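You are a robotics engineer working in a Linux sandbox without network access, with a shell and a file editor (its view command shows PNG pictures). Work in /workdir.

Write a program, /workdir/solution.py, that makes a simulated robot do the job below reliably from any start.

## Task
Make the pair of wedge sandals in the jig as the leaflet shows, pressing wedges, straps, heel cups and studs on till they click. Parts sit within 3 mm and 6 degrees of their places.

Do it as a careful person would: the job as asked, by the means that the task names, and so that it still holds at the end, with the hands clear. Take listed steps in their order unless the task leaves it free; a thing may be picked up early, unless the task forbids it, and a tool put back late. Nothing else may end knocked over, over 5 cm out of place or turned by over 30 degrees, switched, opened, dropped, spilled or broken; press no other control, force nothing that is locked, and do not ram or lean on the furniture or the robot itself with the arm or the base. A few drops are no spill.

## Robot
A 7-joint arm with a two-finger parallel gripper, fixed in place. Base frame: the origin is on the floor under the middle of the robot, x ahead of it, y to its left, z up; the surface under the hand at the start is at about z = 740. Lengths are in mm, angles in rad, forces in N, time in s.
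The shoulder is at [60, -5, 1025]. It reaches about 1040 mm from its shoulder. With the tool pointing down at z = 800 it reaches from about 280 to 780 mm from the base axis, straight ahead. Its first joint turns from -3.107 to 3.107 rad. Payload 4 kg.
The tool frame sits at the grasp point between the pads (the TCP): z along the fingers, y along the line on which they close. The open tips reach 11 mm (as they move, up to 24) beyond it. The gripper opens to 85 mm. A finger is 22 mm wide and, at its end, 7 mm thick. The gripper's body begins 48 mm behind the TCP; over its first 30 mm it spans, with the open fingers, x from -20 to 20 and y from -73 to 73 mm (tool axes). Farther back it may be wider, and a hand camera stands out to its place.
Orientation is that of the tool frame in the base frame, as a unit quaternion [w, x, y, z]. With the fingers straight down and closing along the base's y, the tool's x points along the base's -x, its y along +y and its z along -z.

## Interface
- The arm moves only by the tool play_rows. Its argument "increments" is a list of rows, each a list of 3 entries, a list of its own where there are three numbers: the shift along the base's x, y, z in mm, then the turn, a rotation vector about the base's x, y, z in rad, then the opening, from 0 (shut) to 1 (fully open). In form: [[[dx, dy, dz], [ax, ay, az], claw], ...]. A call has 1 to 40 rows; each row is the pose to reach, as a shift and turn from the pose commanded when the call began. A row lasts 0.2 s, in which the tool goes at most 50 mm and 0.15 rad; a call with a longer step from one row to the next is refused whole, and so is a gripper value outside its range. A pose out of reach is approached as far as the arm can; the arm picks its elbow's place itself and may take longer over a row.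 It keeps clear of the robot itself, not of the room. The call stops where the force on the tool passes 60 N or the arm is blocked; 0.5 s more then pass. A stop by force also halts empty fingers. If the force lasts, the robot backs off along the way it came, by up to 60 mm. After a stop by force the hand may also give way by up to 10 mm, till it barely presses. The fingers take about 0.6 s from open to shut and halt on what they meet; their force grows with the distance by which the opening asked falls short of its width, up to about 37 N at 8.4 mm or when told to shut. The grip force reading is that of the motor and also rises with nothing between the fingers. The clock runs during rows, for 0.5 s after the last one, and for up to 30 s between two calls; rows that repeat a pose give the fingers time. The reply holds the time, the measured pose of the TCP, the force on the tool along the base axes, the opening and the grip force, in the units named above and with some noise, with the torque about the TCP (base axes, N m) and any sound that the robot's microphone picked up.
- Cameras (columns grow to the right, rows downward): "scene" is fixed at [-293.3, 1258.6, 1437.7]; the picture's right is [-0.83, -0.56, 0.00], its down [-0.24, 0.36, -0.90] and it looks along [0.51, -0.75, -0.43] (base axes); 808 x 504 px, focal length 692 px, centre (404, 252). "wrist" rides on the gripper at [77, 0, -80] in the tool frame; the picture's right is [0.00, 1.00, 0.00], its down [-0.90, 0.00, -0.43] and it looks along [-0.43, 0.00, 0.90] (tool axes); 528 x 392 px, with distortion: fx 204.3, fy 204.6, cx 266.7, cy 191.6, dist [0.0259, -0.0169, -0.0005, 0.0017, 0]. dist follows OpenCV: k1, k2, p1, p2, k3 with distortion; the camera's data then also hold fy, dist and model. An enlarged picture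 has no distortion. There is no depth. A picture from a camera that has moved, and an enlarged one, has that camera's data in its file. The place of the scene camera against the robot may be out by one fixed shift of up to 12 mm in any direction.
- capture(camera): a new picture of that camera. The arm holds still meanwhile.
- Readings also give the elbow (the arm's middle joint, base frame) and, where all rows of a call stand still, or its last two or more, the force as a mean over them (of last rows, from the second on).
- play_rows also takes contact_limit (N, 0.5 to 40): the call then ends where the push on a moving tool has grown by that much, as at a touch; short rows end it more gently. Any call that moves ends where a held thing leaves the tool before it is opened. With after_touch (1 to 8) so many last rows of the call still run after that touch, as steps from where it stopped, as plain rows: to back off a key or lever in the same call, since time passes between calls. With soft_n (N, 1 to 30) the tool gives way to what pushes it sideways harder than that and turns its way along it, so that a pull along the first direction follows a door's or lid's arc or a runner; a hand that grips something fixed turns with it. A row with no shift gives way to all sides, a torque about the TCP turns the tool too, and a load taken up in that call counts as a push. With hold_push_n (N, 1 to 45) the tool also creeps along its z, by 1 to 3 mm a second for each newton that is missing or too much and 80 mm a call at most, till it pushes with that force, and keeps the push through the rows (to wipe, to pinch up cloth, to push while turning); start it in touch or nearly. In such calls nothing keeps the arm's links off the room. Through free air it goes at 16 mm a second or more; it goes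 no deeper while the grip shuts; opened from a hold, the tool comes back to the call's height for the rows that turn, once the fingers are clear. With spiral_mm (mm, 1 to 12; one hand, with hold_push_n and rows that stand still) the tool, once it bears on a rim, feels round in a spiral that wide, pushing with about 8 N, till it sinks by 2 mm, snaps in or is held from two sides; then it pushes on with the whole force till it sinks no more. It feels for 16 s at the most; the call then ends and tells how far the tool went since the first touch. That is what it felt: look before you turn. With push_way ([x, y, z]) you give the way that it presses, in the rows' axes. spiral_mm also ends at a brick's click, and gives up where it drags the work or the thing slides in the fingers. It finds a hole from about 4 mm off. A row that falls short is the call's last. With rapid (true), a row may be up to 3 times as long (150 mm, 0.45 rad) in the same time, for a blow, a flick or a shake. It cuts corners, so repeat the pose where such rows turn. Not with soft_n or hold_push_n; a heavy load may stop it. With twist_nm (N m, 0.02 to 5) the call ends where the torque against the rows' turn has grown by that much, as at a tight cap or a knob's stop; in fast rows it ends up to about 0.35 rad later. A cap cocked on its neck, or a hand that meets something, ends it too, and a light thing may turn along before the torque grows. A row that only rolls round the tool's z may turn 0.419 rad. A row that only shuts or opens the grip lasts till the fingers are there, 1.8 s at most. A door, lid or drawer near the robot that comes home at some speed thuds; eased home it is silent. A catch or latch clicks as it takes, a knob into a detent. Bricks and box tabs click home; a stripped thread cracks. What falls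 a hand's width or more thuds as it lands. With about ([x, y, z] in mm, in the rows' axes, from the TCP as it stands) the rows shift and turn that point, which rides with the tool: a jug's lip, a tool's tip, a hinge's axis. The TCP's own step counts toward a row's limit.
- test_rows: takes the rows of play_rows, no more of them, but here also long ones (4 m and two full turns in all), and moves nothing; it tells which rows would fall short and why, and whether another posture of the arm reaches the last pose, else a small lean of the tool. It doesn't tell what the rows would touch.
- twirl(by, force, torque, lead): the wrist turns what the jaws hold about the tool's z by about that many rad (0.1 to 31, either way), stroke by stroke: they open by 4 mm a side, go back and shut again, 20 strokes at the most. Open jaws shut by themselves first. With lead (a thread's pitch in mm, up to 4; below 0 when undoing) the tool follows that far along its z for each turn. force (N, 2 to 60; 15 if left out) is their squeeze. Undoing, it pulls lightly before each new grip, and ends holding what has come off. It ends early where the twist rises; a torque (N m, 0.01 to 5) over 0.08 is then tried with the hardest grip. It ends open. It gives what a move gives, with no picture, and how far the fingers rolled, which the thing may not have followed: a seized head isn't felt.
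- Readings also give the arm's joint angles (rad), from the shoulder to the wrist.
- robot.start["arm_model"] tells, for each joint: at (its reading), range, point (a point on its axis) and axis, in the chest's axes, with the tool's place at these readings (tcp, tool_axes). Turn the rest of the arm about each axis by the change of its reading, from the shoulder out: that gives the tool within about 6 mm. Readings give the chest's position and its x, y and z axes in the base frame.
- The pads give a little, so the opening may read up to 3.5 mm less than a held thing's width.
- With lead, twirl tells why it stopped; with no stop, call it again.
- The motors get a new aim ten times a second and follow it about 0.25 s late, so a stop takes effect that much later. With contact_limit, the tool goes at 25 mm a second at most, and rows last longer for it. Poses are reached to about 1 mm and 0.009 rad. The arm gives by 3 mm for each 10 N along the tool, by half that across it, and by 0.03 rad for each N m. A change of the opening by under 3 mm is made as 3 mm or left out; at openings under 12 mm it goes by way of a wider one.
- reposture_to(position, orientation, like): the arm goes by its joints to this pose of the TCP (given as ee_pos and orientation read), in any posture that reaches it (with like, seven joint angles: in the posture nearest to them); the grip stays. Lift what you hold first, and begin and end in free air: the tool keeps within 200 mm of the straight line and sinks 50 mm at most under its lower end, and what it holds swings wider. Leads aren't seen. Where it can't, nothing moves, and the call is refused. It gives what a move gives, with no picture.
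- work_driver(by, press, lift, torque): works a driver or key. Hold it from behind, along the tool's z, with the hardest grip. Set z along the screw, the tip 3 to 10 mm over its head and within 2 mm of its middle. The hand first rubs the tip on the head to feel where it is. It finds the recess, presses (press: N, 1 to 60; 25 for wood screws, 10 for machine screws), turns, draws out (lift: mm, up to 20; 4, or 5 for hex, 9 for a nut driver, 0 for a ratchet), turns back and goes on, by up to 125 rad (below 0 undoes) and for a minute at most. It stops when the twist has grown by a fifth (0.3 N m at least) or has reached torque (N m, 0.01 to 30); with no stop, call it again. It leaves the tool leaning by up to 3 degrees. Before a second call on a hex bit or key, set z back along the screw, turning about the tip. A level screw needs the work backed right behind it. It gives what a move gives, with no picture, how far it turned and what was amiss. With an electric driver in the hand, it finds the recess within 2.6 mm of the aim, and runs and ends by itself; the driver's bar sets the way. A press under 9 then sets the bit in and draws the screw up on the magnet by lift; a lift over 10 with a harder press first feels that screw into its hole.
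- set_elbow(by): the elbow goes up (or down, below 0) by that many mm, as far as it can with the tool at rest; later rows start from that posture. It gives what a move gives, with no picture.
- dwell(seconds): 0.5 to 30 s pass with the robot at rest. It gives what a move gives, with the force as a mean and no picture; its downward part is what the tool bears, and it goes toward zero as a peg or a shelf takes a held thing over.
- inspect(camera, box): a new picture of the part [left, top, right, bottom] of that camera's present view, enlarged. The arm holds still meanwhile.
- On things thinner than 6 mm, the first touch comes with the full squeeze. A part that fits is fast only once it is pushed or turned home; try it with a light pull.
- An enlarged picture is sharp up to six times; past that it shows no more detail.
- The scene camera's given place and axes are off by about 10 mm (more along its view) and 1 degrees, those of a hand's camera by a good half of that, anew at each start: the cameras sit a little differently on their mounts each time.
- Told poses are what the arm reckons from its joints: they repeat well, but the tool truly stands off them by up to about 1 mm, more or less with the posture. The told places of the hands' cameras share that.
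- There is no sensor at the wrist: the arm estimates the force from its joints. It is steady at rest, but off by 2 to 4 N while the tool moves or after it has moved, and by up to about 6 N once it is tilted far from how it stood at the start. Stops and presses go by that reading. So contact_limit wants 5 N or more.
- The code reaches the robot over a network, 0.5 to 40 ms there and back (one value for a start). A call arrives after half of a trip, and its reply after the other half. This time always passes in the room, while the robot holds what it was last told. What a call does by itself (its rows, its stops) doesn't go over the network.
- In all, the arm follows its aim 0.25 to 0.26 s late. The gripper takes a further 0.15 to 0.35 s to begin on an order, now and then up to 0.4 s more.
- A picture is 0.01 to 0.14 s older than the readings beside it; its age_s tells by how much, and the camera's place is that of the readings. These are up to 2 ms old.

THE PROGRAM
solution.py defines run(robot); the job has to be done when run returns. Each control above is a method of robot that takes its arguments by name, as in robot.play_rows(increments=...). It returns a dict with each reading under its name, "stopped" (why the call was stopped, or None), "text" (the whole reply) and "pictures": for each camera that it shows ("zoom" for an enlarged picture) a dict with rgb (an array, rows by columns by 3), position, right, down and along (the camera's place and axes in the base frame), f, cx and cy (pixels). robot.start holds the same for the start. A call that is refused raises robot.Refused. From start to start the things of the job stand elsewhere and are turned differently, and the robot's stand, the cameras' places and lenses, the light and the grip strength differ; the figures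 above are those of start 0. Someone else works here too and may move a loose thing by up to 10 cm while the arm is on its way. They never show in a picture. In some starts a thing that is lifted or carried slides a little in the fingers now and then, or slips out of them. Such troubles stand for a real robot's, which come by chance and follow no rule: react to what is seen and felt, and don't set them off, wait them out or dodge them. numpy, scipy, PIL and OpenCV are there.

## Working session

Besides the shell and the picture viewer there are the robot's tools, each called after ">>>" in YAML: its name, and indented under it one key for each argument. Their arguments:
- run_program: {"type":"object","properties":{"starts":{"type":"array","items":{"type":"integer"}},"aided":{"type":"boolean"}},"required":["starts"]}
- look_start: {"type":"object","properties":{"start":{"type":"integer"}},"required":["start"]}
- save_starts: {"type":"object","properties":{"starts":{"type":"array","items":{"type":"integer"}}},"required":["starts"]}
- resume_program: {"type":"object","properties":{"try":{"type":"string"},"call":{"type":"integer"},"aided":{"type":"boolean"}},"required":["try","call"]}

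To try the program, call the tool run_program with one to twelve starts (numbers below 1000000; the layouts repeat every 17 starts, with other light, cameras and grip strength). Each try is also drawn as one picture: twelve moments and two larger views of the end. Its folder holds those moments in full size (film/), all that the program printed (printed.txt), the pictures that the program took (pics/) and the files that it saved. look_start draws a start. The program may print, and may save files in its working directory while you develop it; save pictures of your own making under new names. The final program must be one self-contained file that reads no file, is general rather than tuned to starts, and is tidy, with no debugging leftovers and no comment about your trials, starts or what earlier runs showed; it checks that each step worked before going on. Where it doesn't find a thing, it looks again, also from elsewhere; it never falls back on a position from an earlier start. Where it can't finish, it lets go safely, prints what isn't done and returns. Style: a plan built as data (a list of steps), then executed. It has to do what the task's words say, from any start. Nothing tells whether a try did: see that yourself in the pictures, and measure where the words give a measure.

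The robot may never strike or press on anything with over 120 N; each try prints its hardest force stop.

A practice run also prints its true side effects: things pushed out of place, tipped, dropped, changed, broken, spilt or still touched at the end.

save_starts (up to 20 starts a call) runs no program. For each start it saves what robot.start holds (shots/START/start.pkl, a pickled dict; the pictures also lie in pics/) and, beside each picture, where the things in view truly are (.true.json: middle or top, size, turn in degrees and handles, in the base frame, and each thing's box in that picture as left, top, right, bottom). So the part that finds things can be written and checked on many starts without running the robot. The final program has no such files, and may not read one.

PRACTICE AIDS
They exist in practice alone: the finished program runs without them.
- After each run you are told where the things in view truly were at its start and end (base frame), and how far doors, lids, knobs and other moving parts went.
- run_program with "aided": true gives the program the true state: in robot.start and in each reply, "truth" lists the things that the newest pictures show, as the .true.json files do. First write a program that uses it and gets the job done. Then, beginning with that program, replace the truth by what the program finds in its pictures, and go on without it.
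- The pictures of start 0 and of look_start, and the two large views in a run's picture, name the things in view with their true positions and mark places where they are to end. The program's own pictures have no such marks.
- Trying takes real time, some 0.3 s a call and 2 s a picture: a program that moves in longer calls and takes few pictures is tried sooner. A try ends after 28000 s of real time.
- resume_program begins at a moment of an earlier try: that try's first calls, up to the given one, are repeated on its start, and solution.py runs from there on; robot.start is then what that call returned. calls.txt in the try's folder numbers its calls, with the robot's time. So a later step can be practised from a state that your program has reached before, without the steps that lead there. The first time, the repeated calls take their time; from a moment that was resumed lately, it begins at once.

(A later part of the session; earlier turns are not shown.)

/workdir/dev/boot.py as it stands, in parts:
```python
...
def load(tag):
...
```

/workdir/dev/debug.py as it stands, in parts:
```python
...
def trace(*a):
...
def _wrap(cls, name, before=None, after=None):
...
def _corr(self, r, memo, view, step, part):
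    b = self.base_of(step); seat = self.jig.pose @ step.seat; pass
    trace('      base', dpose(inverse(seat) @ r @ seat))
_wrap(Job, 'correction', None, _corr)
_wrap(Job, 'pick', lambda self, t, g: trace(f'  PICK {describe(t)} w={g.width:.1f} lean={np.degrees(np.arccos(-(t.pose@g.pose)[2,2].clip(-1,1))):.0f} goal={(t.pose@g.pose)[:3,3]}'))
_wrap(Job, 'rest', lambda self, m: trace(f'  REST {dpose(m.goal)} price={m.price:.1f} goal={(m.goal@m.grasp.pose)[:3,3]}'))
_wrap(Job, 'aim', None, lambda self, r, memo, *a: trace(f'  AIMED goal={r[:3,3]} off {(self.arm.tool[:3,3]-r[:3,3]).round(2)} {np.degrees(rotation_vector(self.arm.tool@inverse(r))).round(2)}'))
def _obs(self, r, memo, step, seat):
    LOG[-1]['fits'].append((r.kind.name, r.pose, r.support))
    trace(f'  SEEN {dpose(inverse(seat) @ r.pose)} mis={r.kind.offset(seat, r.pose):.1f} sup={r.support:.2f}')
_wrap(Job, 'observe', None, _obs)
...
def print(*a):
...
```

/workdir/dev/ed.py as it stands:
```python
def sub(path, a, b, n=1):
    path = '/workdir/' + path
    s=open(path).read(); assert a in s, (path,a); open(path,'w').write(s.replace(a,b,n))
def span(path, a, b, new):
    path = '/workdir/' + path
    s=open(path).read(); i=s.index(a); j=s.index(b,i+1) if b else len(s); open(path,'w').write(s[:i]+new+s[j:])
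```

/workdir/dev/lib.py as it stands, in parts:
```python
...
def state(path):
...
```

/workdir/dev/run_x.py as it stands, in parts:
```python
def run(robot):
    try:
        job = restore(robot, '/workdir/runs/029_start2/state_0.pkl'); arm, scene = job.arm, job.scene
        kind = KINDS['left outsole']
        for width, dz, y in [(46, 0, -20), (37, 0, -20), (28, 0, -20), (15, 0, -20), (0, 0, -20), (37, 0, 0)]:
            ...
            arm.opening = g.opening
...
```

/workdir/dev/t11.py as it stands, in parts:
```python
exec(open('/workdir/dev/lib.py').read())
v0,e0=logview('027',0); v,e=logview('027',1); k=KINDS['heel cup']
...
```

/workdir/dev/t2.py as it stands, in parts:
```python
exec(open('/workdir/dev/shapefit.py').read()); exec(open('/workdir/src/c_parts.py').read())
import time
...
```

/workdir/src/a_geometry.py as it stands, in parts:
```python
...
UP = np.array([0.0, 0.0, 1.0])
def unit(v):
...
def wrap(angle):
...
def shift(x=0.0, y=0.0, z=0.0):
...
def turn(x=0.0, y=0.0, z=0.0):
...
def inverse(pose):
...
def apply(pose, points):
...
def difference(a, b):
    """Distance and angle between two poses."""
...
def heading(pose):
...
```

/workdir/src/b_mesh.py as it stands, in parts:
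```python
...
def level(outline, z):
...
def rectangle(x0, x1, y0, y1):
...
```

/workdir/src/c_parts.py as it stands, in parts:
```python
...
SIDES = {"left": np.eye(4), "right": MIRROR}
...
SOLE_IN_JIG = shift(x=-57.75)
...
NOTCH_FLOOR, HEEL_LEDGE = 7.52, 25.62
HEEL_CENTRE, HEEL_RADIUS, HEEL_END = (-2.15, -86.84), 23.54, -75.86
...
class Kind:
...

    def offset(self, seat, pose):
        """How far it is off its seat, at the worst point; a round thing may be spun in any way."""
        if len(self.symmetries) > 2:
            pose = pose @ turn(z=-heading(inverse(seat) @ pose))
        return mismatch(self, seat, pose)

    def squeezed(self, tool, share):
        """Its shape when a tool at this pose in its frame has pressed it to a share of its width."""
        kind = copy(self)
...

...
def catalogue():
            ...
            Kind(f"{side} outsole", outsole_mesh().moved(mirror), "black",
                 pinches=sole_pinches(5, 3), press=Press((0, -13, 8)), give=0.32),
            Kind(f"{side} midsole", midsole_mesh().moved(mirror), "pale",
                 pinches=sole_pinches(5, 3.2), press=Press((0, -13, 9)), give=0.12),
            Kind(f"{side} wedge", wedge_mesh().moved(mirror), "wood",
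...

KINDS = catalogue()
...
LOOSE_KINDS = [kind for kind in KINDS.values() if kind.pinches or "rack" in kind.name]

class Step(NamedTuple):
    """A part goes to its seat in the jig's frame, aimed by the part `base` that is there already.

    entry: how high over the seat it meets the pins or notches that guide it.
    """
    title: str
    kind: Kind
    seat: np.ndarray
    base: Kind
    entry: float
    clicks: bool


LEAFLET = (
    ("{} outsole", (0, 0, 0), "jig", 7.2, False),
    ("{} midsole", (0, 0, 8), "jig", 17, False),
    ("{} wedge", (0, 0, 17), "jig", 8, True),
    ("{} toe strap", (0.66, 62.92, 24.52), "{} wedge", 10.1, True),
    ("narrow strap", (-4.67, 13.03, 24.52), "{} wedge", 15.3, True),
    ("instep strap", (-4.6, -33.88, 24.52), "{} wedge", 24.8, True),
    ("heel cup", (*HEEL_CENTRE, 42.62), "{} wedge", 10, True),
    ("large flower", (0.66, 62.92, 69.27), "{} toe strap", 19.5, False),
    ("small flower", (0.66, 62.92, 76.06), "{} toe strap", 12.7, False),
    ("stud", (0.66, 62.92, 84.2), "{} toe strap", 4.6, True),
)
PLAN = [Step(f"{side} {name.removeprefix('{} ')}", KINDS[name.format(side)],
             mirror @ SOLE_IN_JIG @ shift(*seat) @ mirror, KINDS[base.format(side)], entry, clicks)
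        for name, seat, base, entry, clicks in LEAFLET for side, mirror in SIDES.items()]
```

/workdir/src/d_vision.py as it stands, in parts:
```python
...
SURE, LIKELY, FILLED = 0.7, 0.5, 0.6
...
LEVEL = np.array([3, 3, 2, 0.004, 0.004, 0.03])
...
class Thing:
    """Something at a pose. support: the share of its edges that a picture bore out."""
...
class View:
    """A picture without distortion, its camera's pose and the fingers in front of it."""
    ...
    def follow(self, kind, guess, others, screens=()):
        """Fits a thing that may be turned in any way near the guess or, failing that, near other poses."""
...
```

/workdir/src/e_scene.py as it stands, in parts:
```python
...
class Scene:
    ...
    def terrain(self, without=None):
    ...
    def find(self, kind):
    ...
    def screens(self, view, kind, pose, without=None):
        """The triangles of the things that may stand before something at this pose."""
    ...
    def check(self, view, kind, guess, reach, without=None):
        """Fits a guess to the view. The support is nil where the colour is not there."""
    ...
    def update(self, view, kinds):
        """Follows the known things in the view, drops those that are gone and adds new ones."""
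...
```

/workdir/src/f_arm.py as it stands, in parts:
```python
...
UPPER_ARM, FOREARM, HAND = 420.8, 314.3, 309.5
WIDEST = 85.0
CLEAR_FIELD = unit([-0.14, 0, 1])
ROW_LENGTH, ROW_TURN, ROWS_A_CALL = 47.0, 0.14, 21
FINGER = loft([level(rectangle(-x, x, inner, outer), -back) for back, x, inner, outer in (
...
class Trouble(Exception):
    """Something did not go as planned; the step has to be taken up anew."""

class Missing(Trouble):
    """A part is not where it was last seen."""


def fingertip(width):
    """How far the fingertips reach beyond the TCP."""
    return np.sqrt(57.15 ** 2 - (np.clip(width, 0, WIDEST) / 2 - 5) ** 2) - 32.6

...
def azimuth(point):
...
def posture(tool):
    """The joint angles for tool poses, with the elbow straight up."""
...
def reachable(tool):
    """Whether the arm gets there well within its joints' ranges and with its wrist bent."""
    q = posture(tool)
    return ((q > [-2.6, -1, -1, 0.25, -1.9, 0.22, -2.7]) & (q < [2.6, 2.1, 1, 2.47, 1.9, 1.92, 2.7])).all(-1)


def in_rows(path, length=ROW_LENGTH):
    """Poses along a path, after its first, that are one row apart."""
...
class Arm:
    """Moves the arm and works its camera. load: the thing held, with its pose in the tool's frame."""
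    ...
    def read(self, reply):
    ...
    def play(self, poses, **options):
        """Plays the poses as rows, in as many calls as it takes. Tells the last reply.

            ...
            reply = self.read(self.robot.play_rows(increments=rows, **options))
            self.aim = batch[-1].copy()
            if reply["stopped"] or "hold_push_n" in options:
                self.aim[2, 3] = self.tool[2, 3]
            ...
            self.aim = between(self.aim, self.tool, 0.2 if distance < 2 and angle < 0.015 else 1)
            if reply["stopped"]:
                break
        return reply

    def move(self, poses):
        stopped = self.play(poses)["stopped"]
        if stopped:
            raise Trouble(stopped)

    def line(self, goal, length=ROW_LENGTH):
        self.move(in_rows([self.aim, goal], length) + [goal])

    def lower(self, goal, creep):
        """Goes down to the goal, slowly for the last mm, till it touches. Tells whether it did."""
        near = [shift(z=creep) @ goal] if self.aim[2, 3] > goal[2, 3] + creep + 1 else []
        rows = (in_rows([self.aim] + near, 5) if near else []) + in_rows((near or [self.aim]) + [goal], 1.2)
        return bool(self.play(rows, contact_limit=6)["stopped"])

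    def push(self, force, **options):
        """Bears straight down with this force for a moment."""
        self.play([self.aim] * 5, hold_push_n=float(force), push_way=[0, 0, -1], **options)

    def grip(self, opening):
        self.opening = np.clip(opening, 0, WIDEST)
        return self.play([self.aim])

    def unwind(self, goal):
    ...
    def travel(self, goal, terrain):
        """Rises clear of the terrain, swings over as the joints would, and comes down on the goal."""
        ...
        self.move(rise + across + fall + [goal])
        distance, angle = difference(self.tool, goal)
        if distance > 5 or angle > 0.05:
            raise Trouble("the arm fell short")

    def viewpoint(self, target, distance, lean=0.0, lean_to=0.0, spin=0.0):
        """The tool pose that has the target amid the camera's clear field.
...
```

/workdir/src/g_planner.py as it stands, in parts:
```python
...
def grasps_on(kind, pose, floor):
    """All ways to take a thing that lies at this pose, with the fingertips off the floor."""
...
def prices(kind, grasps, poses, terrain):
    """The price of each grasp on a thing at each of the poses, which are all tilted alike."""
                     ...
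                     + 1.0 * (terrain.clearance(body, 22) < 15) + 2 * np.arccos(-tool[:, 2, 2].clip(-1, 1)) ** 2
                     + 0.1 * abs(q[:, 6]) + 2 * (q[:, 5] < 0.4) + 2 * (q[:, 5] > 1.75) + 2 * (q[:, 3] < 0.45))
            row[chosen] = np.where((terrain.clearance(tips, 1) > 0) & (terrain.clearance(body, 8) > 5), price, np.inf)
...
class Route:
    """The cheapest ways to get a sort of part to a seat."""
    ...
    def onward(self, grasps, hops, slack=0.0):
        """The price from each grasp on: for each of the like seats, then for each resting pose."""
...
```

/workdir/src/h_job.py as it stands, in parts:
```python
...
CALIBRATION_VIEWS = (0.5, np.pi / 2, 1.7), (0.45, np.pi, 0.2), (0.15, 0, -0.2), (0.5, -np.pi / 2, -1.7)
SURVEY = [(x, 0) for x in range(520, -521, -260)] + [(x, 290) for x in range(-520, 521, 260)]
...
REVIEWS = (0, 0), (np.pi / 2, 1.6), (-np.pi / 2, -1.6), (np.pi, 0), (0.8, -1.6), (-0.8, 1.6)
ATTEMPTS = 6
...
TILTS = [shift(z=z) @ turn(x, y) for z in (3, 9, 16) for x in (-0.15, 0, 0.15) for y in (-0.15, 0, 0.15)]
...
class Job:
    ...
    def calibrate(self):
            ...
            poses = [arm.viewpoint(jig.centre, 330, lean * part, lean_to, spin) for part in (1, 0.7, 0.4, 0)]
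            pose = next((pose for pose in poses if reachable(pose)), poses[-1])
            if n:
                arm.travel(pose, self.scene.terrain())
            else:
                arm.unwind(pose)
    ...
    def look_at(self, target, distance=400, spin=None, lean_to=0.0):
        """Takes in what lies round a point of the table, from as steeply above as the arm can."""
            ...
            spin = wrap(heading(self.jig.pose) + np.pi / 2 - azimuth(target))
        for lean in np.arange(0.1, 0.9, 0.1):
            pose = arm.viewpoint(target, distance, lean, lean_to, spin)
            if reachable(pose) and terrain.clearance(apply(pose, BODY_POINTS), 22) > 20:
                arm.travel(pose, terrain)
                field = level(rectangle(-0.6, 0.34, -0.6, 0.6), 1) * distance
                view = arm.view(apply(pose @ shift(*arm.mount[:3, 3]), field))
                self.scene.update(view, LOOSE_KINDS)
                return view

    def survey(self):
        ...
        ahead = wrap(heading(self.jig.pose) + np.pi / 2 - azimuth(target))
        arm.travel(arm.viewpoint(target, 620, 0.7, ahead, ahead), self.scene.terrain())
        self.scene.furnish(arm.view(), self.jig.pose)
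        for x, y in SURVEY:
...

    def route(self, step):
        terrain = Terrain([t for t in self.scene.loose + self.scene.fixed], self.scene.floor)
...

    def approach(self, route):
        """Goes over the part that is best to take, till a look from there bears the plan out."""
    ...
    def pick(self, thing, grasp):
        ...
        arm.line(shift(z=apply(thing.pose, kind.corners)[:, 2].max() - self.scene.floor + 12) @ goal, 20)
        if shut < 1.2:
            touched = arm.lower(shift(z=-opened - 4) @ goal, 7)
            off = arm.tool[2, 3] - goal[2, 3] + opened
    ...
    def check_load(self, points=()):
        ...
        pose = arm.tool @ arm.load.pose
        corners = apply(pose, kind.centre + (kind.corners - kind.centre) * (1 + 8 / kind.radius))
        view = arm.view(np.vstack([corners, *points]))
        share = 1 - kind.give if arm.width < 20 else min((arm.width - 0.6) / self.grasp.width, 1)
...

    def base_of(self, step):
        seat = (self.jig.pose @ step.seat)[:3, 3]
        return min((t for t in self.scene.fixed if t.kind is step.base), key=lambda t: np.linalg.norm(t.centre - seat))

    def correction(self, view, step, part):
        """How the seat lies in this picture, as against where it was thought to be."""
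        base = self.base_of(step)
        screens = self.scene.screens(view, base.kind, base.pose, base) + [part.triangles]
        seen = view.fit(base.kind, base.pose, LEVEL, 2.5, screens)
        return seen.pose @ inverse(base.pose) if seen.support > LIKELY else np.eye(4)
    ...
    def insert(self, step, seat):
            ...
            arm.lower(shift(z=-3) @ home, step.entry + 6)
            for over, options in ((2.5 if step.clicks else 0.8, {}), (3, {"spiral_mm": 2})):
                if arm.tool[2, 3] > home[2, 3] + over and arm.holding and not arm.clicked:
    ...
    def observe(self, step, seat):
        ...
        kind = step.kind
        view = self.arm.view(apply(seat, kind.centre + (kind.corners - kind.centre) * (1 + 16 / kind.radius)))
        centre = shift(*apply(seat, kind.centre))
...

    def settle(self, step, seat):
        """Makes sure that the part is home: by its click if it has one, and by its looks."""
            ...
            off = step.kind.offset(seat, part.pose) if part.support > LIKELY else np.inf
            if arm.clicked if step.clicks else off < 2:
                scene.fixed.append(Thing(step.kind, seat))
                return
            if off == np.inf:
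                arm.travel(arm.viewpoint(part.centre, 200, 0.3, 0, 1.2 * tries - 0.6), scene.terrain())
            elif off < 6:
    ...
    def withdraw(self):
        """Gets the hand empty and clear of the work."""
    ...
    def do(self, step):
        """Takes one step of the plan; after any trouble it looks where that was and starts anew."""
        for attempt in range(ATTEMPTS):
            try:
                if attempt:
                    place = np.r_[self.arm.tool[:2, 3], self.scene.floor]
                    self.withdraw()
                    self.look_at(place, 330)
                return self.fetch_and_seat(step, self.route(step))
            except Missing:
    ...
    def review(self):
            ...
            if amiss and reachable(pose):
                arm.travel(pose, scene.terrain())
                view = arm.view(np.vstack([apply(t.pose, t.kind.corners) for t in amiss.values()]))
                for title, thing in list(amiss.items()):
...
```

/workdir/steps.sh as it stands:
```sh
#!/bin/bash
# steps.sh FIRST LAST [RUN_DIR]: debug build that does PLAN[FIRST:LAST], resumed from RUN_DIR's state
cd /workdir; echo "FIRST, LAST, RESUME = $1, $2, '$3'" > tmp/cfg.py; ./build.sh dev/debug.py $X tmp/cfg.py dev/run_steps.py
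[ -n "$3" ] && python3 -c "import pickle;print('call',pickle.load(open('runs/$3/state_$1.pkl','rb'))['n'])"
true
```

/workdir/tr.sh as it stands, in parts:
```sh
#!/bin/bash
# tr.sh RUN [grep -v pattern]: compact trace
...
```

```bash
cd /workdir && for s in 1 3 4; do ./tr.sh 029_start$s '^ [+~-] ' | awk '/^STEP 2/,/^STEP 6/' | grep "STEP\|PICK\|play\[1\]\|load\|base\|SEEN\|P: \|!!" | sed 's/d=\[[^]]*\]//; s/c=\[[^]]*\]//; s/goal=.*//' | cut -c1-110 | head -$((s==1?48:22)); done
```

```text
STEP 2 left midsole call=81 t=155 cpu=43
 PICK left midsole  yaw=-89.4 tilt=0.0 sup=0.91 seen=1.00 w=54.1 lean=0 
 #86 163.5s play[1]  p=[424.3, 401.9, 762.8] F=[-1.5, 1.6, 3.5] w=49.6/8 
 load sup=0.83 moved [-0.18 -0.13 0.53] [-0.3 -0.3 -0. ]
 load sup=0.86 moved [-0.04 0.06 0.05] [ 0.2 0. -0. ]
 base [ 0.35 0.03 -0.57] [ 0.08 0.2 -0.03]
 #94 174.2s play[5]  {P: 10.0} p=[439.3, 162.8, 789.1] F=[-1.6, -1.4, 0.5] w=49.6/7 
 #95 191.7s play[5]  {P: 10.0, 'spiral_mm': 2} p=[439.3, 162.5, 779.1] F=[1.1, 1.1, 8.2] w=49.6/8 {went: [0.0,
 #96 193.2s play[5]  {P: 3.0} p=[437.7, 162.0, 779.4] F=[-0.8, 3.1, 3.8] w=49.6/8 
 #97 194.8s play[1]  p=[437.2, 161.8, 779.3] F=[-1.1, 0.4, 0.9] w=64.1/0 
 base [-0.06 0.18 -0.47] [ 0.22 0.12 -0.09]
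 SEEN [ 0.84 -0.79 -0.35] [-0.44 -0.1 -0.16] mis=1.9 sup=0.90
STEP 3 right midsole call=99 t=196 cpu=44
 PICK right midsole  yaw=-90.1 tilt=0.0 sup=0.93 seen=1.00 w=54.1 lean=0 
 #104 204.0s play[1]  p=[430.8, -213.9, 762.9] F=[-0.7, -0.2, 3.3] w=50.1/7 
 load sup=0.81 moved [-0. -0.01 0.35] [ 0.4 -0.2 0. ]
 load sup=0.81 moved [-0.04 -0.01 0.01] [-0.3 0. -0. ]
 base [ 0.09 0.19 -0.54] [ 0.05 -0.04 -0.02]
 #112 216.7s play[1]  p=[438.3, 37.3, 780.5] F=[0.0, 0.3, 0.8] w=64.4/0 
 base [ 0.01 0.24 -0.79] [ 0.02 -0.03 -0.06]
 SEEN [-0.33 0.07 0.03] [-0.35 0.24 -0.09] mis=0.9 sup=0.90
STEP 4 left wedge call=114 t=218 cpu=46
 PICK left wedge  yaw=-173.4 tilt=0.0 sup=0.86 seen=0.98 w=54.1 lean=0 
 #119 228.3s play[1]  p=[420.7, 603.9, 764.7] F=[-1.3, -0.7, 1.3] w=54.9/43 
 load sup=0.76 moved [0.08 0.06 0.02] [0.1 0.3 0. ]
 load sup=0.76 moved [0.05 0.01 0.05] [-0. -0. 0.]
 base [ 0.32 0.31 -0.14] [ 0.12 0.29 -0.09]
 #127 240.5s play[5]  {P: 20.0} p=[437.7, 162.3, 792.0] F=[-4.2, -3.6, 19.6] w=54.9/43 {'heard': 'snap'}
 #128 242.0s play[5]  {P: 3.0} p=[437.7, 162.3, 792.0] F=[-0.7, -1.7, 3.6] w=54.9/44 
 #129 243.4s play[1]  p=[437.9, 162.5, 790.8] F=[-1.6, -1.4, 1.4] w=64.1/0 
 base [ 0.28 0.35 -0.21] [ 0.07 0.21 -0.08]
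 SEEN [ 0.22 -0.48 -0.27] [-0.11 -0.28 -0.24] mis=1.0 sup=0.80
STEP 5 right wedge call=131 t=245 cpu=47
 PICK right wedge  yaw=-163.9 tilt=0.0 sup=0.86 seen=0.98 w=54.2 lean=0 
 #136 255.2s play[1]  p=[458.6, -382.3, 763.6] F=[-1.9, -0.1, 0.8] w=55.2/44 
 load sup=0.73 moved [-0.16 -0.08 0.04] [-0.1 0.2 -0. ]
 load sup=0.78 moved [-0.02 0.04 0.04] [-0. 0. -0.]
 base [-0.28 -0.05 -0.36] [-0.02 0.03 -0.15]
 #144 267.4s play[5]  {P: 20.0} p=[438.6, 37.1, 790.6] F=[-6.2, -2.2, 19.7] w=55.2/43 {'heard': 'snap'}
 #145 268.9s play[5]  {P: 3.0} p=[438.7, 37.2, 790.7] F=[-2.8, -0.3, 3.3] w=55.2/44 
 #146 269.9s play[1]  p=[438.6, 37.6, 789.2] F=[-2.3, 0.8, 0.3] w=64.1/0 
 base [ 0.33 0.64 -0.25] [-0.01 0.05 -0.11]
 SEEN [-0.22 -0.25 0. ] [-0.12 -0.17 -0.28] mis=0.9 sup=0.79
STEP 6 left toe strap call=148 t=271 cpu=49
STEP 2 left midsole call=96 t=184 cpu=52
 PICK left midsole  yaw=-92.4 tilt=0.1 sup=0.92 seen=0.97 w=54.1 lean=0 
 #101 193.0s play[1]  p=[445.9, 461.2, 762.6] F=[-0.4, -1.3, 1.9] w=50.0/7 
 load sup=0.80 moved [0.15 0.07 0.8 ] [-0.1 -0.3 0.1]
 load sup=0.81 moved [-0. -0. 0.02] [-0. 0. 0.]
 base [-0.14 0.41 -0.5 ] [ 0.05 0.17 -0.09]
 #109 203.7s play[5]  {P: 10.0} p=[439.3, 212.7, 787.1] F=[0.1, -1.4, -0.9] w=50.0/6 
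 #110 221.0s play[5]  {P: 10.0, 'spiral_mm': 2} p=[439.9, 213.2, 778.9] F=[-8.0, 0.8, 7.6] w=50.0/7 {went: [0.
 #111 222.6s play[5]  {P: 3.0} p=[442.4, 212.2, 778.9] F=[-3.3, 0.6, 1.0] w=51.1/10 
 #112 223.7s play[1]  p=[443.7, 212.1, 778.9] F=[0.2, 0.3, 0.2] w=64.4/0 
 base [-0.3 0.07 -0.49] [ 0.05 0.1 -0.12]
 SEEN [ 0.51 -0.1 -0.01] [-0.34 -0.09 -0.96] mis=2.5 sup=0.91
 #117 231.4s play[5]  {P: 10.0} p=[446.4, 208.2, 789.7] F=[-1.8, 0.3, 10.6] w=0.0/28 
 #118 232.9s play[5]  {P: 3.0} p=[446.5, 208.2, 790.2] F=[0.4, 0.6, 3.4] w=0.0/28 
 base [-0.21 0.29 -0.36] [ 0.01 0.08 -0.01]
 SEEN [ 0.55 -0.12 -0.02] [-0.38 -0.13 -0.95] mis=2.6 sup=0.92
 #123 241.2s play[5]  {P: 10.0} p=[445.8, 207.6, 789.7] F=[-1.9, -0.6, 11.2] w=0.0/28 
 #124 242.8s play[5]  {P: 3.0} p=[445.9, 207.7, 790.4] F=[0.6, 0.9, 3.2] w=0.0/28 
 base [ 0.03 0.01 -0.41] [ 0.02 0.04 -0.07]
 SEEN [ 0.59 -0.12 0.04] [-0.36 -0.14 -0.9 ] mis=2.5 sup=0.92
 #129 251.4s play[5]  {P: 10.0} p=[445.3, 207.6, 789.9] F=[-1.1, -0.1, 10.1] w=0.0/28 
 #130 252.9s play[5]  {P: 3.0} p=[445.4, 207.6, 790.4] F=[-0.1, -0.1, 4.3] w=0.0/28 
STEP 2 left midsole call=64 t=128 cpu=36
 PICK left midsole  yaw=-90.1 tilt=0.1 sup=0.92 seen=1.00 w=54.1 lean=0 
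 #69 136.3s play[1]  p=[430.1, 364.0, 762.3] F=[0.0, 2.4, 2.6] w=50.0/8 
 load sup=0.82 moved [-0.34 0.2 0.5 ] [-0.2 -0.3 0. ]
 load sup=0.82 moved [-0.01 -0.02 0.02] [-0.2 -0. 0. ]
 base [ 0.16 -0.3 -0.38] [ 0.08 0.15 -0.08]
 #77 149.2s play[1]  p=[438.8, 112.7, 779.9] F=[-1.0, -0.3, -0.4] w=64.4/0 
 base [ 0.3 -0.15 -0.71] [ 0.16 0.02 -0.07]
 SEEN [ 0.19 0.65 -0.21] [-0.44 -0.44 0.15] mis=1.3 sup=0.90
STEP 3 right midsole call=79 t=150 cpu=38
 PICK right midsole  yaw=-93.0 tilt=0.1 sup=0.93 seen=1.00 w=54.1 lean=0 
 #84 158.7s play[1]  p=[432.5, -255.9, 762.0] F=[-0.9, 0.8, 1.2] w=50.0/8 
 load sup=0.82 moved [-0.11 0.09 0.51] [ 0.2 -0.2 -0. ]
 load sup=0.82 moved [-0.03 -0.01 0.04] [-0.3 -0. 0. ]
 base [ 0.01 0.42 -0.33] [ 0.06 -0.29 0.18]
 #92 169.1s play[5]  {P: 10.0} p=[438.1, -12.8, 787.9] F=[-1.9, -0.9, -0.7] w=50.0/7 
 #93 186.6s play[5]  {P: 10.0, 'spiral_mm': 2} p=[437.9, -12.8, 779.0] F=[-2.3, -0.3, 7.9] w=50.0/8 {went: [-0
 #94 188.1s play[5]  {P: 3.0} p=[437.4, -12.1, 779.3] F=[-1.7, -1.6, 2.5] w=49.6/7 
 #95 189.2s play[1]  p=[438.3, -11.5, 777.8] F=[-2.1, 1.0, -0.2] w=64.0/0 
 base [0.15 0.4 0.02] [ 0.11 -0.19 0.05]
 SEEN [-0.6 0.31 -0.6 ] [-0.42 0.58 0.79] mis=2.6 sup=0.89
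 #100 197.2s play[5]  {P: 10.0} p=[445.2, -7.5, 789.9] F=[-2.0, 0.2, 10.1] w=0.0/32 
```

```bash
cd /workdir && ls runs/029_start2/film | tail -3; python3 mont.py $(ls runs/029_start2/film/* | tail -3 | head -1) $(ls runs/029_start4/film/* | tail -3 | head -1) -o tmp/a.png -c 2 -s 0.8; grep "#9[47] \|#100 " runs/029_start2/calls.txt; python3 - <<'EOF'
import pickle,numpy as np
for s in (2,4):
    L=pickle.load(open(f'/workdir/runs/029_start{s}/log.pkl','rb'))
    print(L[-1]['q'].round(2), L[-1]['tool'].round(2).tolist())
EOF
```

```text
09_149s.png
10_169s.png
11_187s.png
[-0.84 -0.17 -0.48  2.21 -0.11  0.98  0.42] [[1.0, -0.0, 0.1, 293.5], [-0.0, -1.0, -0.02, -59.5], [0.1, 0.02, -1.0, 983.0], [0.0, 0.0, 0.0, 1.0]]
[-0.23 -0.44 -0.07  2.37 -0.04  1.1   0.19] [[0.99, 0.0, 0.1, 207.1], [0.0, -1.0, -0.01, -13.9], [0.1, 0.01, -0.99, 985.7], [0.0, 0.0, 0.0, 1.0]]
```

View /workdir/tmp/a.png

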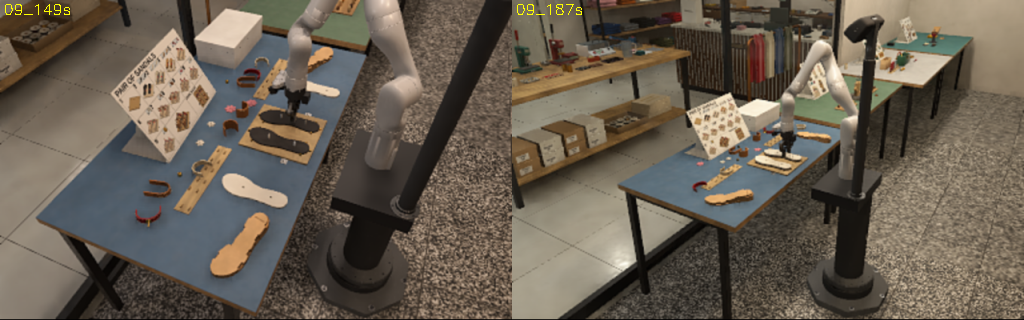

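```bash
cd /workdir && cat > tmp/t.py <<'EOF'
exec(open('/workdir/dev/lib.py').read())
job=state('/workdir/runs/029_start2/state_0.pkl'); step=PLAN[0]; r=job.route(step); t=job.scene.find(step.kind)[0]
ter=job.scene.terrain(t)
gs=grasps_on(step.kind,t.pose,ter.floor); p=prices(step.kind,gs,[t.pose],ter)[0]; on=r.onward(gs,0)[0]
for g,a,b in list(zip(gs,p,on))[:8]: print(g.pose[:3,3].round(1), round(np.degrees(np.arccos(-g.pose[2,2]))), round(g.price,2), round(a,2), round(b,2), posture(t.pose@g.pose).round(1))
print(ter.floor, t.pose[2,3])
EOF
python3 tmp/t.py
```

```text
[ -5.2 -20.   22.1] 0 0 6.05 2.02 [ 0.5  0.6  0.   2.1  0.   0.4 -0.5]
[ -5.2 -20.   22.1] 0 0 6.26 inf [0.5 0.6 0.  2.1 0.  0.4 2.6]
[ -5.  -17.1  23. ] 13 0 inf inf [ 0.6  0.6  0.   2.3  1.3  0.1 -1.9]
[ -5.  -17.1  23. ] 13 0 inf inf [0.6 0.6 0.  2.3 1.3 0.1 1.2]
[ -4.5 -22.9  23.2] 13 0 4.13 0.73 [ 0.5  0.7  0.   1.9 -0.2  0.7 -0.3]
[ -4.5 -22.9  23.2] 13 0 inf inf [ 0.5  0.7  0.   1.9 -0.2  0.7  2.8]
[ -5.1 -20.3  24.1] 26 0.25 inf inf [0.8 0.7 0.  2.5 2.4 0.5 3.1]
[ -5.1 -20.3  24.1] 26 0.25 inf inf [ 0.8  0.7  0.   2.5  2.4  0.5 -0. ]
740.0018702807072 739.4640164137903
```

```bash
cd /workdir && cat > tmp/e.py <<'EOF'
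exec(open('/workdir/dev/ed.py').read())
P,H,A,G='src/c_parts.py','src/h_job.py','src/f_arm.py','src/g_planner.py'
sub(G,"2 * (q[:, 5] < 0.4)","2 * (q[:, 5] < 0.3)")
sub(A,"(q > [-2.6, -1, -1,","(q > [-2.6, -0.1, -1,")
sub(P,"give=0.32","give=0.48"); sub(P,"give=0.12","give=0.22")
span(P,'    def offset(self','    def squeezed','''    def offset(self, seat, pose):
        """How far it is off its seat: at its centre, in height at any point, or by its turn."""
        error = inverse(seat) @ pose
        spin = 0 if len(self.symmetries) > 2 else abs(heading(error))
        return max(np.linalg.norm(apply(error, self.centre) - self.centre), 35 * spin,
                   abs(apply(error, self.corners) - self.corners)[:, 2].max())

''')
span(P,'class Step(',None,'''class Step(NamedTuple):
    """A part goes to its seat, which is given in the frame of the part `base` that is there already.

    entry: how high over the seat it meets the pins or notches that guide it.
    """
    title: str
    kind: Kind
    base: Kind
    seat: np.ndarray
    entry: float
    clicks: bool


LEAFLET = (
    ("{} outsole", "jig", SOLE_IN_JIG[:3, 3], 7.2, False),
    ("{} midsole", "{} outsole", (0, 0, 8), 17, False),
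    ("{} wedge", "{} midsole", (0, 0, 9), 8, True),
    ("{} toe strap", "{} wedge", (0.66, 62.92, NOTCH_FLOOR), 10.1, True),
    ("narrow strap", "{} wedge", (-4.67, 13.03, NOTCH_FLOOR), 15.3, True),
    ("instep strap", "{} wedge", (-4.6, -33.88, NOTCH_FLOOR), 24.8, True),
    ("heel cup", "{} wedge", (*HEEL_CENTRE, HEEL_LEDGE), 10, True),
    ("large flower", "{} toe strap", (0, 0, 44.75), 19.5, False),
    ("small flower", "{} toe strap", (0, 0, 51.54), 12.7, False),
    ("stud", "{} toe strap", (0, 0, 59.7), 4.6, True),
)
PLAN = [Step(f"{side} {name.removeprefix('{} ')}", KINDS[name.format(side)], KINDS[base.format(side)],
             mirror @ shift(*seat) @ mirror, entry, clicks)
        for name, base, seat, entry, clicks in LEAFLET for side, mirror in SIDES.items()]
''')
# arm
sub(A,'''            self.aim = batch[-1].copy()
            if reply["stopped"] or "hold_push_n" in options:''','''            stopped = reply["stopped"] or (FELL_SHORT if any("out of reach" in key for key in reply) else None)
            self.aim = batch[-1].copy()
            if stopped or "hold_push_n" in options:''')
sub(A,'''            if reply["stopped"]:
                break
        return reply

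    def move(self, poses):
        stopped = self.play(poses)["stopped"]
        if stopped:''','''            if stopped:
                return stopped

    def move(self, poses):
        """Follows the poses; where the arm falls short, it raises its elbow and goes on."""
        stopped = self.play(poses)
        if stopped == FELL_SHORT:
            self.read(self.robot.set_elbow(by=200))
            nearest = np.argmin([np.dot(difference(pose, self.tool), [1, 300]) for pose in poses[:-1]])
            stopped = self.play(in_rows([self.aim] + poses[nearest + 1:]) + poses[-1:])
        if stopped:''')
sub(A,"in as many calls as it takes. Tells the last reply.","in as many calls as it takes. Tells why they stopped early, if they did.")
sub(A,'''        return bool(self.play(rows, contact_limit=6)["stopped"])''','''        stopped = self.play(rows, contact_limit=6)
        if stopped == FELL_SHORT:
            raise Trouble(stopped)
        return bool(stopped)''')
sub(A,'''        """Bears straight down with this force for a moment."""
        self.play([self.aim] * 5, hold_push_n=float(force), push_way=[0, 0, -1], **options)''','''        """Bears straight down with this force for a moment. Tells how far the tool sank."""
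        height = self.tool[2, 3]
        self.play([self.aim] * 5, hold_push_n=float(force), push_way=[0, 0, -1], **options)
        return height - self.tool[2, 3]''')
sub(A,"        return self.play([self.aim])\n","        self.play([self.aim])\n")
sub(A,'raise Trouble("the arm fell short")','raise Trouble(FELL_SHORT)')
sub(A,'WIDEST = 85.0\n','WIDEST = 85.0\nFELL_SHORT = "the arm fell short"\n')
# job
sub(H,"for lean in np.arange(0.1, 0.9, 0.1):","for lean in (0.1, -0.1, 0.2, -0.2, 0.3, -0.3, 0.4, -0.4, 0.5, 0.6, 0.7, 0.8):")
span(H,"    def route(self","    def approach",'''    def base_of(self, step):
        return next(t for t in self.scene.fixed if t.kind is step.base)

    def route(self, step):
        terrain = self.scene.terrain()
        spots = self.scene.spots(self.jig.pose, step.kind, terrain)
        return Route(step.kind, self.base_of(step).pose @ step.seat, spots, terrain)

''')
span(H,"    def base_of(self, step):\n        seat","    def correction",'')
sub(H,'''        if shut < 1.2:
            touched''','''        seen = self.scene.check(arm.view(kind.outline(thing.pose, 8)), kind, thing.pose, 3, thing)
        if seen.seen > 0.3 and (seen.support < LIKELY / 2 or np.linalg.norm(seen.centre - thing.centre) > 4):
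            raise Trouble("the part has moved")
        if shut < 1.2:
            touched''')
sub(H,'''        corners = apply(pose, kind.centre + (kind.corners - kind.centre) * (1 + 8 / kind.radius))
        view = arm.view(np.vstack([corners, *points]))''','''        view = arm.view(np.vstack([kind.outline(pose, 8), *points]))''')
sub(P,'    def squeezed','''    def outline(self, pose, margin):
        """Points round it at this pose, with a margin."""
        return apply(pose, self.centre + (self.corners - self.centre) * (1 + margin / self.radius))

    def squeezed''')
span(H,"            for over, options in","            is_in =",'''            flush, sank = home[2, 3] + (2.5 if step.clicks else 0.8), np.inf
            while sank > 1.5 and arm.tool[2, 3] > flush and arm.holding and not arm.clicked:
                sank = arm.push(10)
            if arm.tool[2, 3] > home[2, 3] + 3.5 and arm.holding and not arm.clicked:
                arm.push(10, spiral_mm=2)
''')
span(H,"        view = self.arm.view(apply(seat, kind.centre +","    def settle",'''        view = self.arm.view(kind.outline(seat, 16))
        centre = shift(*apply(seat, kind.centre))
        askew = [centre @ tilt @ inverse(centre) @ seat for tilt in TILTS]
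        return view.follow(kind, seat, askew, self.scene.screens(view, kind, seat))

''')
sub(H,'''            if arm.clicked if step.clicks else off < 2:
                scene.fixed.append(Thing(step.kind, seat))
                return''','''            if arm.clicked if step.clicks else off < 2.5:
                error = inverse(seat) @ part.pose if off < 2.5 else np.eye(4)
                scene.fixed.append(Thing(step.kind, seat @ shift(*error[:2, 3]) @ turn(z=heading(error))))
                return''')
sub(H,'''        for attempt in range(ATTEMPTS):
            try:
                if attempt:
                    place = np.r_[self.arm.tool[:2, 3], self.scene.floor]
                    self.withdraw()
                    self.look_at(place, 330)
''','''        for attempt in range(ATTEMPTS):
            try:
                if attempt:
                    place = self.arm.tool[:3, 3] * [1, 1, 0] + self.scene.floor * UP
                    self.withdraw()
                    self.look_at(place + 40 * unit(place * [1, 1, 0]), 330)
''')
sub('dev/debug.py',"b = self.base_of(step); seat = self.jig.pose @ step.seat; pass","seat = self.base_of(step).pose @ step.seat")
sub('dev/debug.py',"_wrap(Job, 'correction', None, _corr)","""_wrap(Job, 'correction', None, _corr)
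_fit = View.fit
def _corr_fit(self, kind, guess, spread, *a):
    t = _fit(self, kind, guess, spread, *a)
    if spread is LEVEL: trace(f'      levelfit {kind.name} sup={t.support:.2f} seen={t.seen:.2f} off={kind.offset(guess, t.pose):.1f}'); self.entry['fits'].append((kind.name, t.pose, t.support))
    return t
View.fit = _corr_fit""")
EOF
python3 tmp/e.py; ./steps.sh 0 20; cat > tmp/t.py <<'EOF'
exec(open('/workdir/dev/lib.py').read())
for f in sorted(glob.glob('/workdir/runs/009_*/log.pkl')+glob.glob('/workdir/runs/01[01]_*/log.pkl'),key=lambda f:int(f.split('start')[1].split('/')[0])):
    d=pickle.load(open(f,'rb')); jig=d['jig']; a=Arm.__new__(Arm); a.mount=d['mount']
    cal=[next((p for p in (1,.7,.4,0) if reachable(a.viewpoint(jig[:3,3],330,l*p,lt,s))),None) for l,lt,s in CALIBRATION_VIEWS]
    sv=[]
    for x,y in SURVEY:
        t=apply(jig,[x,y,-10]); spin=wrap(heading(jig)+np.pi/2-azimuth(t))
        sv.append(next((l for l in (0.1, -0.1, 0.2, -0.2, 0.3, -0.3, 0.4, -0.4, 0.5, 0.6, 0.7, 0.8) if reachable(a.viewpoint(t,400,l,0,spin))),None))
    t=apply(jig,[100,400,0]); ahead=wrap(heading(jig)+np.pi/2-azimuth(t))
    rv=[int(reachable(a.viewpoint(jig[:3,3]+45*UP,270,0.45,lt,s))) for lt,s in REVIEWS]
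    print(f.split('/')[-2][4:],jig[:2,3].round(),cal,sv,posture(a.viewpoint(t,620,.7,ahead,ahead))[1].round(2),rv)
EOF
python3 tmp/t.py
```

```text
1821 solution.py
start0 [458.  50.] [1, 1, 1, 1] [0.1, 0.1, 0.1, 0.1, 0.1, 0.4, 0.2, 0.1, 0.1, 0.3] -0.11 [0, 1, 1, 1, 1, 1]
start1 [458. 100.] [1, 1, 1, 1] [0.1, 0.1, 0.1, 0.1, 0.2, 0.5, 0.2, 0.1, 0.1, 0.3] -0.11 [0, 1, 1, 1, 1, 1]
start2 [408.  -0.] [1, 1, 1, 1] [0.1, 0.1, 0.1, 0.1, 0.1, 0.3, 0.1, 0.1, 0.1, 0.3] -0.17 [0, 1, 1, 1, 1, 1]
start3 [458. 150.] [1, 0.7, 1, 1] [0.1, 0.1, 0.1, 0.1, 0.2, 0.5, 0.3, 0.1, 0.1, 0.2] -0.12 [0, 1, 1, 1, 1, 1]
start4 [458.  50.] [1, 1, 1, 1] [0.1, 0.1, 0.1, 0.1, 0.1, 0.4, 0.2, 0.1, 0.1, 0.3] -0.12 [0, 1, 1, 1, 1, 1]
start5 [394. 325.] [1, 0.7, 1, 1] [0.1, 0.1, 0.1, 0.1, 0.1, 0.4, 0.3, 0.2, 0.3, 0.4] 0.1 [1, 1, 1, 0, 1, 1]
start6 [323. 394.] [1, 0.7, 1, 1] [0.1, 0.1, 0.1, 0.1, 0.2, 0.5, 0.3, 0.2, 0.2, 0.4] 0.05 [1, 1, 1, 0, 1, 1]
start7 [458. 100.] [1, 1, 1, 1] [0.1, 0.1, 0.1, 0.1, 0.2, 0.4, 0.2, 0.1, 0.1, 0.3] -0.13 [0, 1, 1, 1, 1, 1]
start8 [459. 100.] [1, 1, 1, 1] [0.1, 0.1, 0.1, 0.1, 0.2, 0.4, 0.2, 0.1, 0.1, 0.3] -0.11 [0, 1, 1, 1, 1, 1]
start9 [458. 100.] [1, 1, 1, 1] [0.1, 0.1, 0.1, 0.1, 0.2, 0.4, 0.2, 0.1, 0.1, 0.3] -0.1 [0, 1, 1, 1, 1, 1]
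start10 [408. 100.] [1, 1, 1, 1] [0.1, 0.1, 0.1, 0.1, 0.1, 0.4, 0.2, 0.1, 0.1, 0.2] -0.27 [0, 1, 1, 1, 1, 1]
start11 [460.  51.] [1, 1, 1, 1] [0.1, 0.1, 0.1, 0.1, 0.1, 0.4, 0.2, 0.1, 0.1, 0.3] -0.11 [0, 1, 1, 1, 1, 1]
start12 [458.  -0.] [1, 1, 1, 1] [0.1, 0.1, 0.1, 0.1, 0.1, 0.3, 0.1, 0.1, 0.1, 0.3] -0.08 [0, 1, 1, 1, 1, 1]
start13 [360. 289.] [1, 1, 1, 1] [0.1, 0.1, 0.1, 0.1, 0.1, 0.4, 0.2, 0.1, 0.2, 0.4] -0.03 [0, 1, 1, 1, 1, 1]
start14 [408.  50.] [1, 1, 1, 1] [0.1, 0.1, 0.1, 0.1, 0.1, 0.3, 0.1, 0.1, 0.1, 0.2] -0.23 [0, 1, 1, 1, 1, 1]
start15 [409.  50.] [1, 1, 0.7, 1] [0.1, 0.1, 0.1, 0.1, 0.1, 0.3, 0.1, 0.1, 0.1, 0.2] -0.24 [0, 1, 1, 1, 1, 1]
start16 [408. 149.] [1, 1, 1, 1] [0.1, 0.1, 0.1, 0.1, 0.2, 0.4, 0.2, 0.1, 0.1, 0.2] -0.22 [0, 1, 1, 1, 1, 1]
```

```bash
cd /workdir && cat > tmp/e.py <<'EOF'
exec(open('/workdir/dev/ed.py').read())
P,H,A,G='src/c_parts.py','src/h_job.py','src/f_arm.py','src/g_planner.py'
sub(A,'FELL_SHORT = "the arm fell short"\n','')
sub(A,'''class Missing(Trouble):
    """A part is not where it was last seen."""
''','''class Missing(Trouble):
    """A part is nowhere to be found."""


class FellShort(Trouble):
    """The arm could not get to a pose."""
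''')
sub(A,'''            stopped = reply["stopped"] or (FELL_SHORT if any("out of reach" in key for key in reply) else None)
''','''            stopped, short = reply["stopped"], any("out of reach" in key for key in reply)
''')
sub(A,'''            if stopped:
                return stopped
''','''            if stopped:
                return stopped
            if short:
                raise FellShort("the arm fell short")
''')
span(A,"        stopped = self.play(poses)\n        if stopped == FELL","            nearest =",'''        try:
            stopped = self.play(poses)
        except FellShort:
            self.read(self.robot.set_elbow(by=200))
''')
sub(A,'''        stopped = self.play(rows, contact_limit=6)
        if stopped == FELL_SHORT:
            raise Trouble(stopped)
        return bool(stopped)''','''        return bool(self.play(rows, contact_limit=6))''')
sub(A,'''        distance, angle = difference(self.tool, goal)
        if distance > 5 or angle > 0.05:
            raise Trouble(FELL_SHORT)
''','''
    def visit(self, viewpoint, terrain):
        """Travels to a viewpoint, or as near as the arm gets."""
        with suppress(FellShort):
            self.travel(viewpoint, terrain)
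''')
sub(H,"                arm.travel(pose, self.scene.terrain())\n            else:","                arm.visit(pose, self.scene.terrain())\n            else:")
sub(H,'''                arm.travel(pose, terrain)
                field = level(rectangle(-0.6, 0.34, -0.6, 0.6), 1) * distance
                view = arm.view(apply(pose @ shift(*arm.mount[:3, 3]), field))
                self.scene.update(view, LOOSE_KINDS)
                return view
''','''                arm.visit(pose, terrain)
                field = level(rectangle(-0.6, 0.34, -0.6, 0.6), 1) * distance
                self.scene.update(arm.view(apply(arm.tool @ shift(*arm.mount[:3, 3]), field)), LOOSE_KINDS)
                return
''')
sub(H,'''        arm.travel(arm.viewpoint(target, 620, 0.7, ahead, ahead), self.scene.terrain())
''','''        poses = [arm.viewpoint(target, distance, 0.7, ahead, ahead) for distance in (620, 590, 560, 530)]
        arm.visit(first_reachable(poses), self.scene.terrain())
''')
sub(H,"pose = next((pose for pose in poses if reachable(pose)), poses[-1])","pose = first_reachable(poses)")
sub(A,"def in_rows(",'''def first_reachable(poses):
    return next((pose for pose in poses if reachable(pose)), poses[-1])


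def in_rows(''')
sub(H,"arm.travel(arm.viewpoint(part.centre, 200","arm.visit(arm.viewpoint(part.centre, 200")
sub(H,"                arm.travel(pose, scene.terrain())\n                view = arm.view(np.vstack([apply(t.pose","                arm.visit(pose, scene.terrain())\n                view = arm.view(np.vstack([apply(t.pose")
EOF
python3 tmp/e.py; ./steps.sh 0 20
```

```text
1830 solution.py
```

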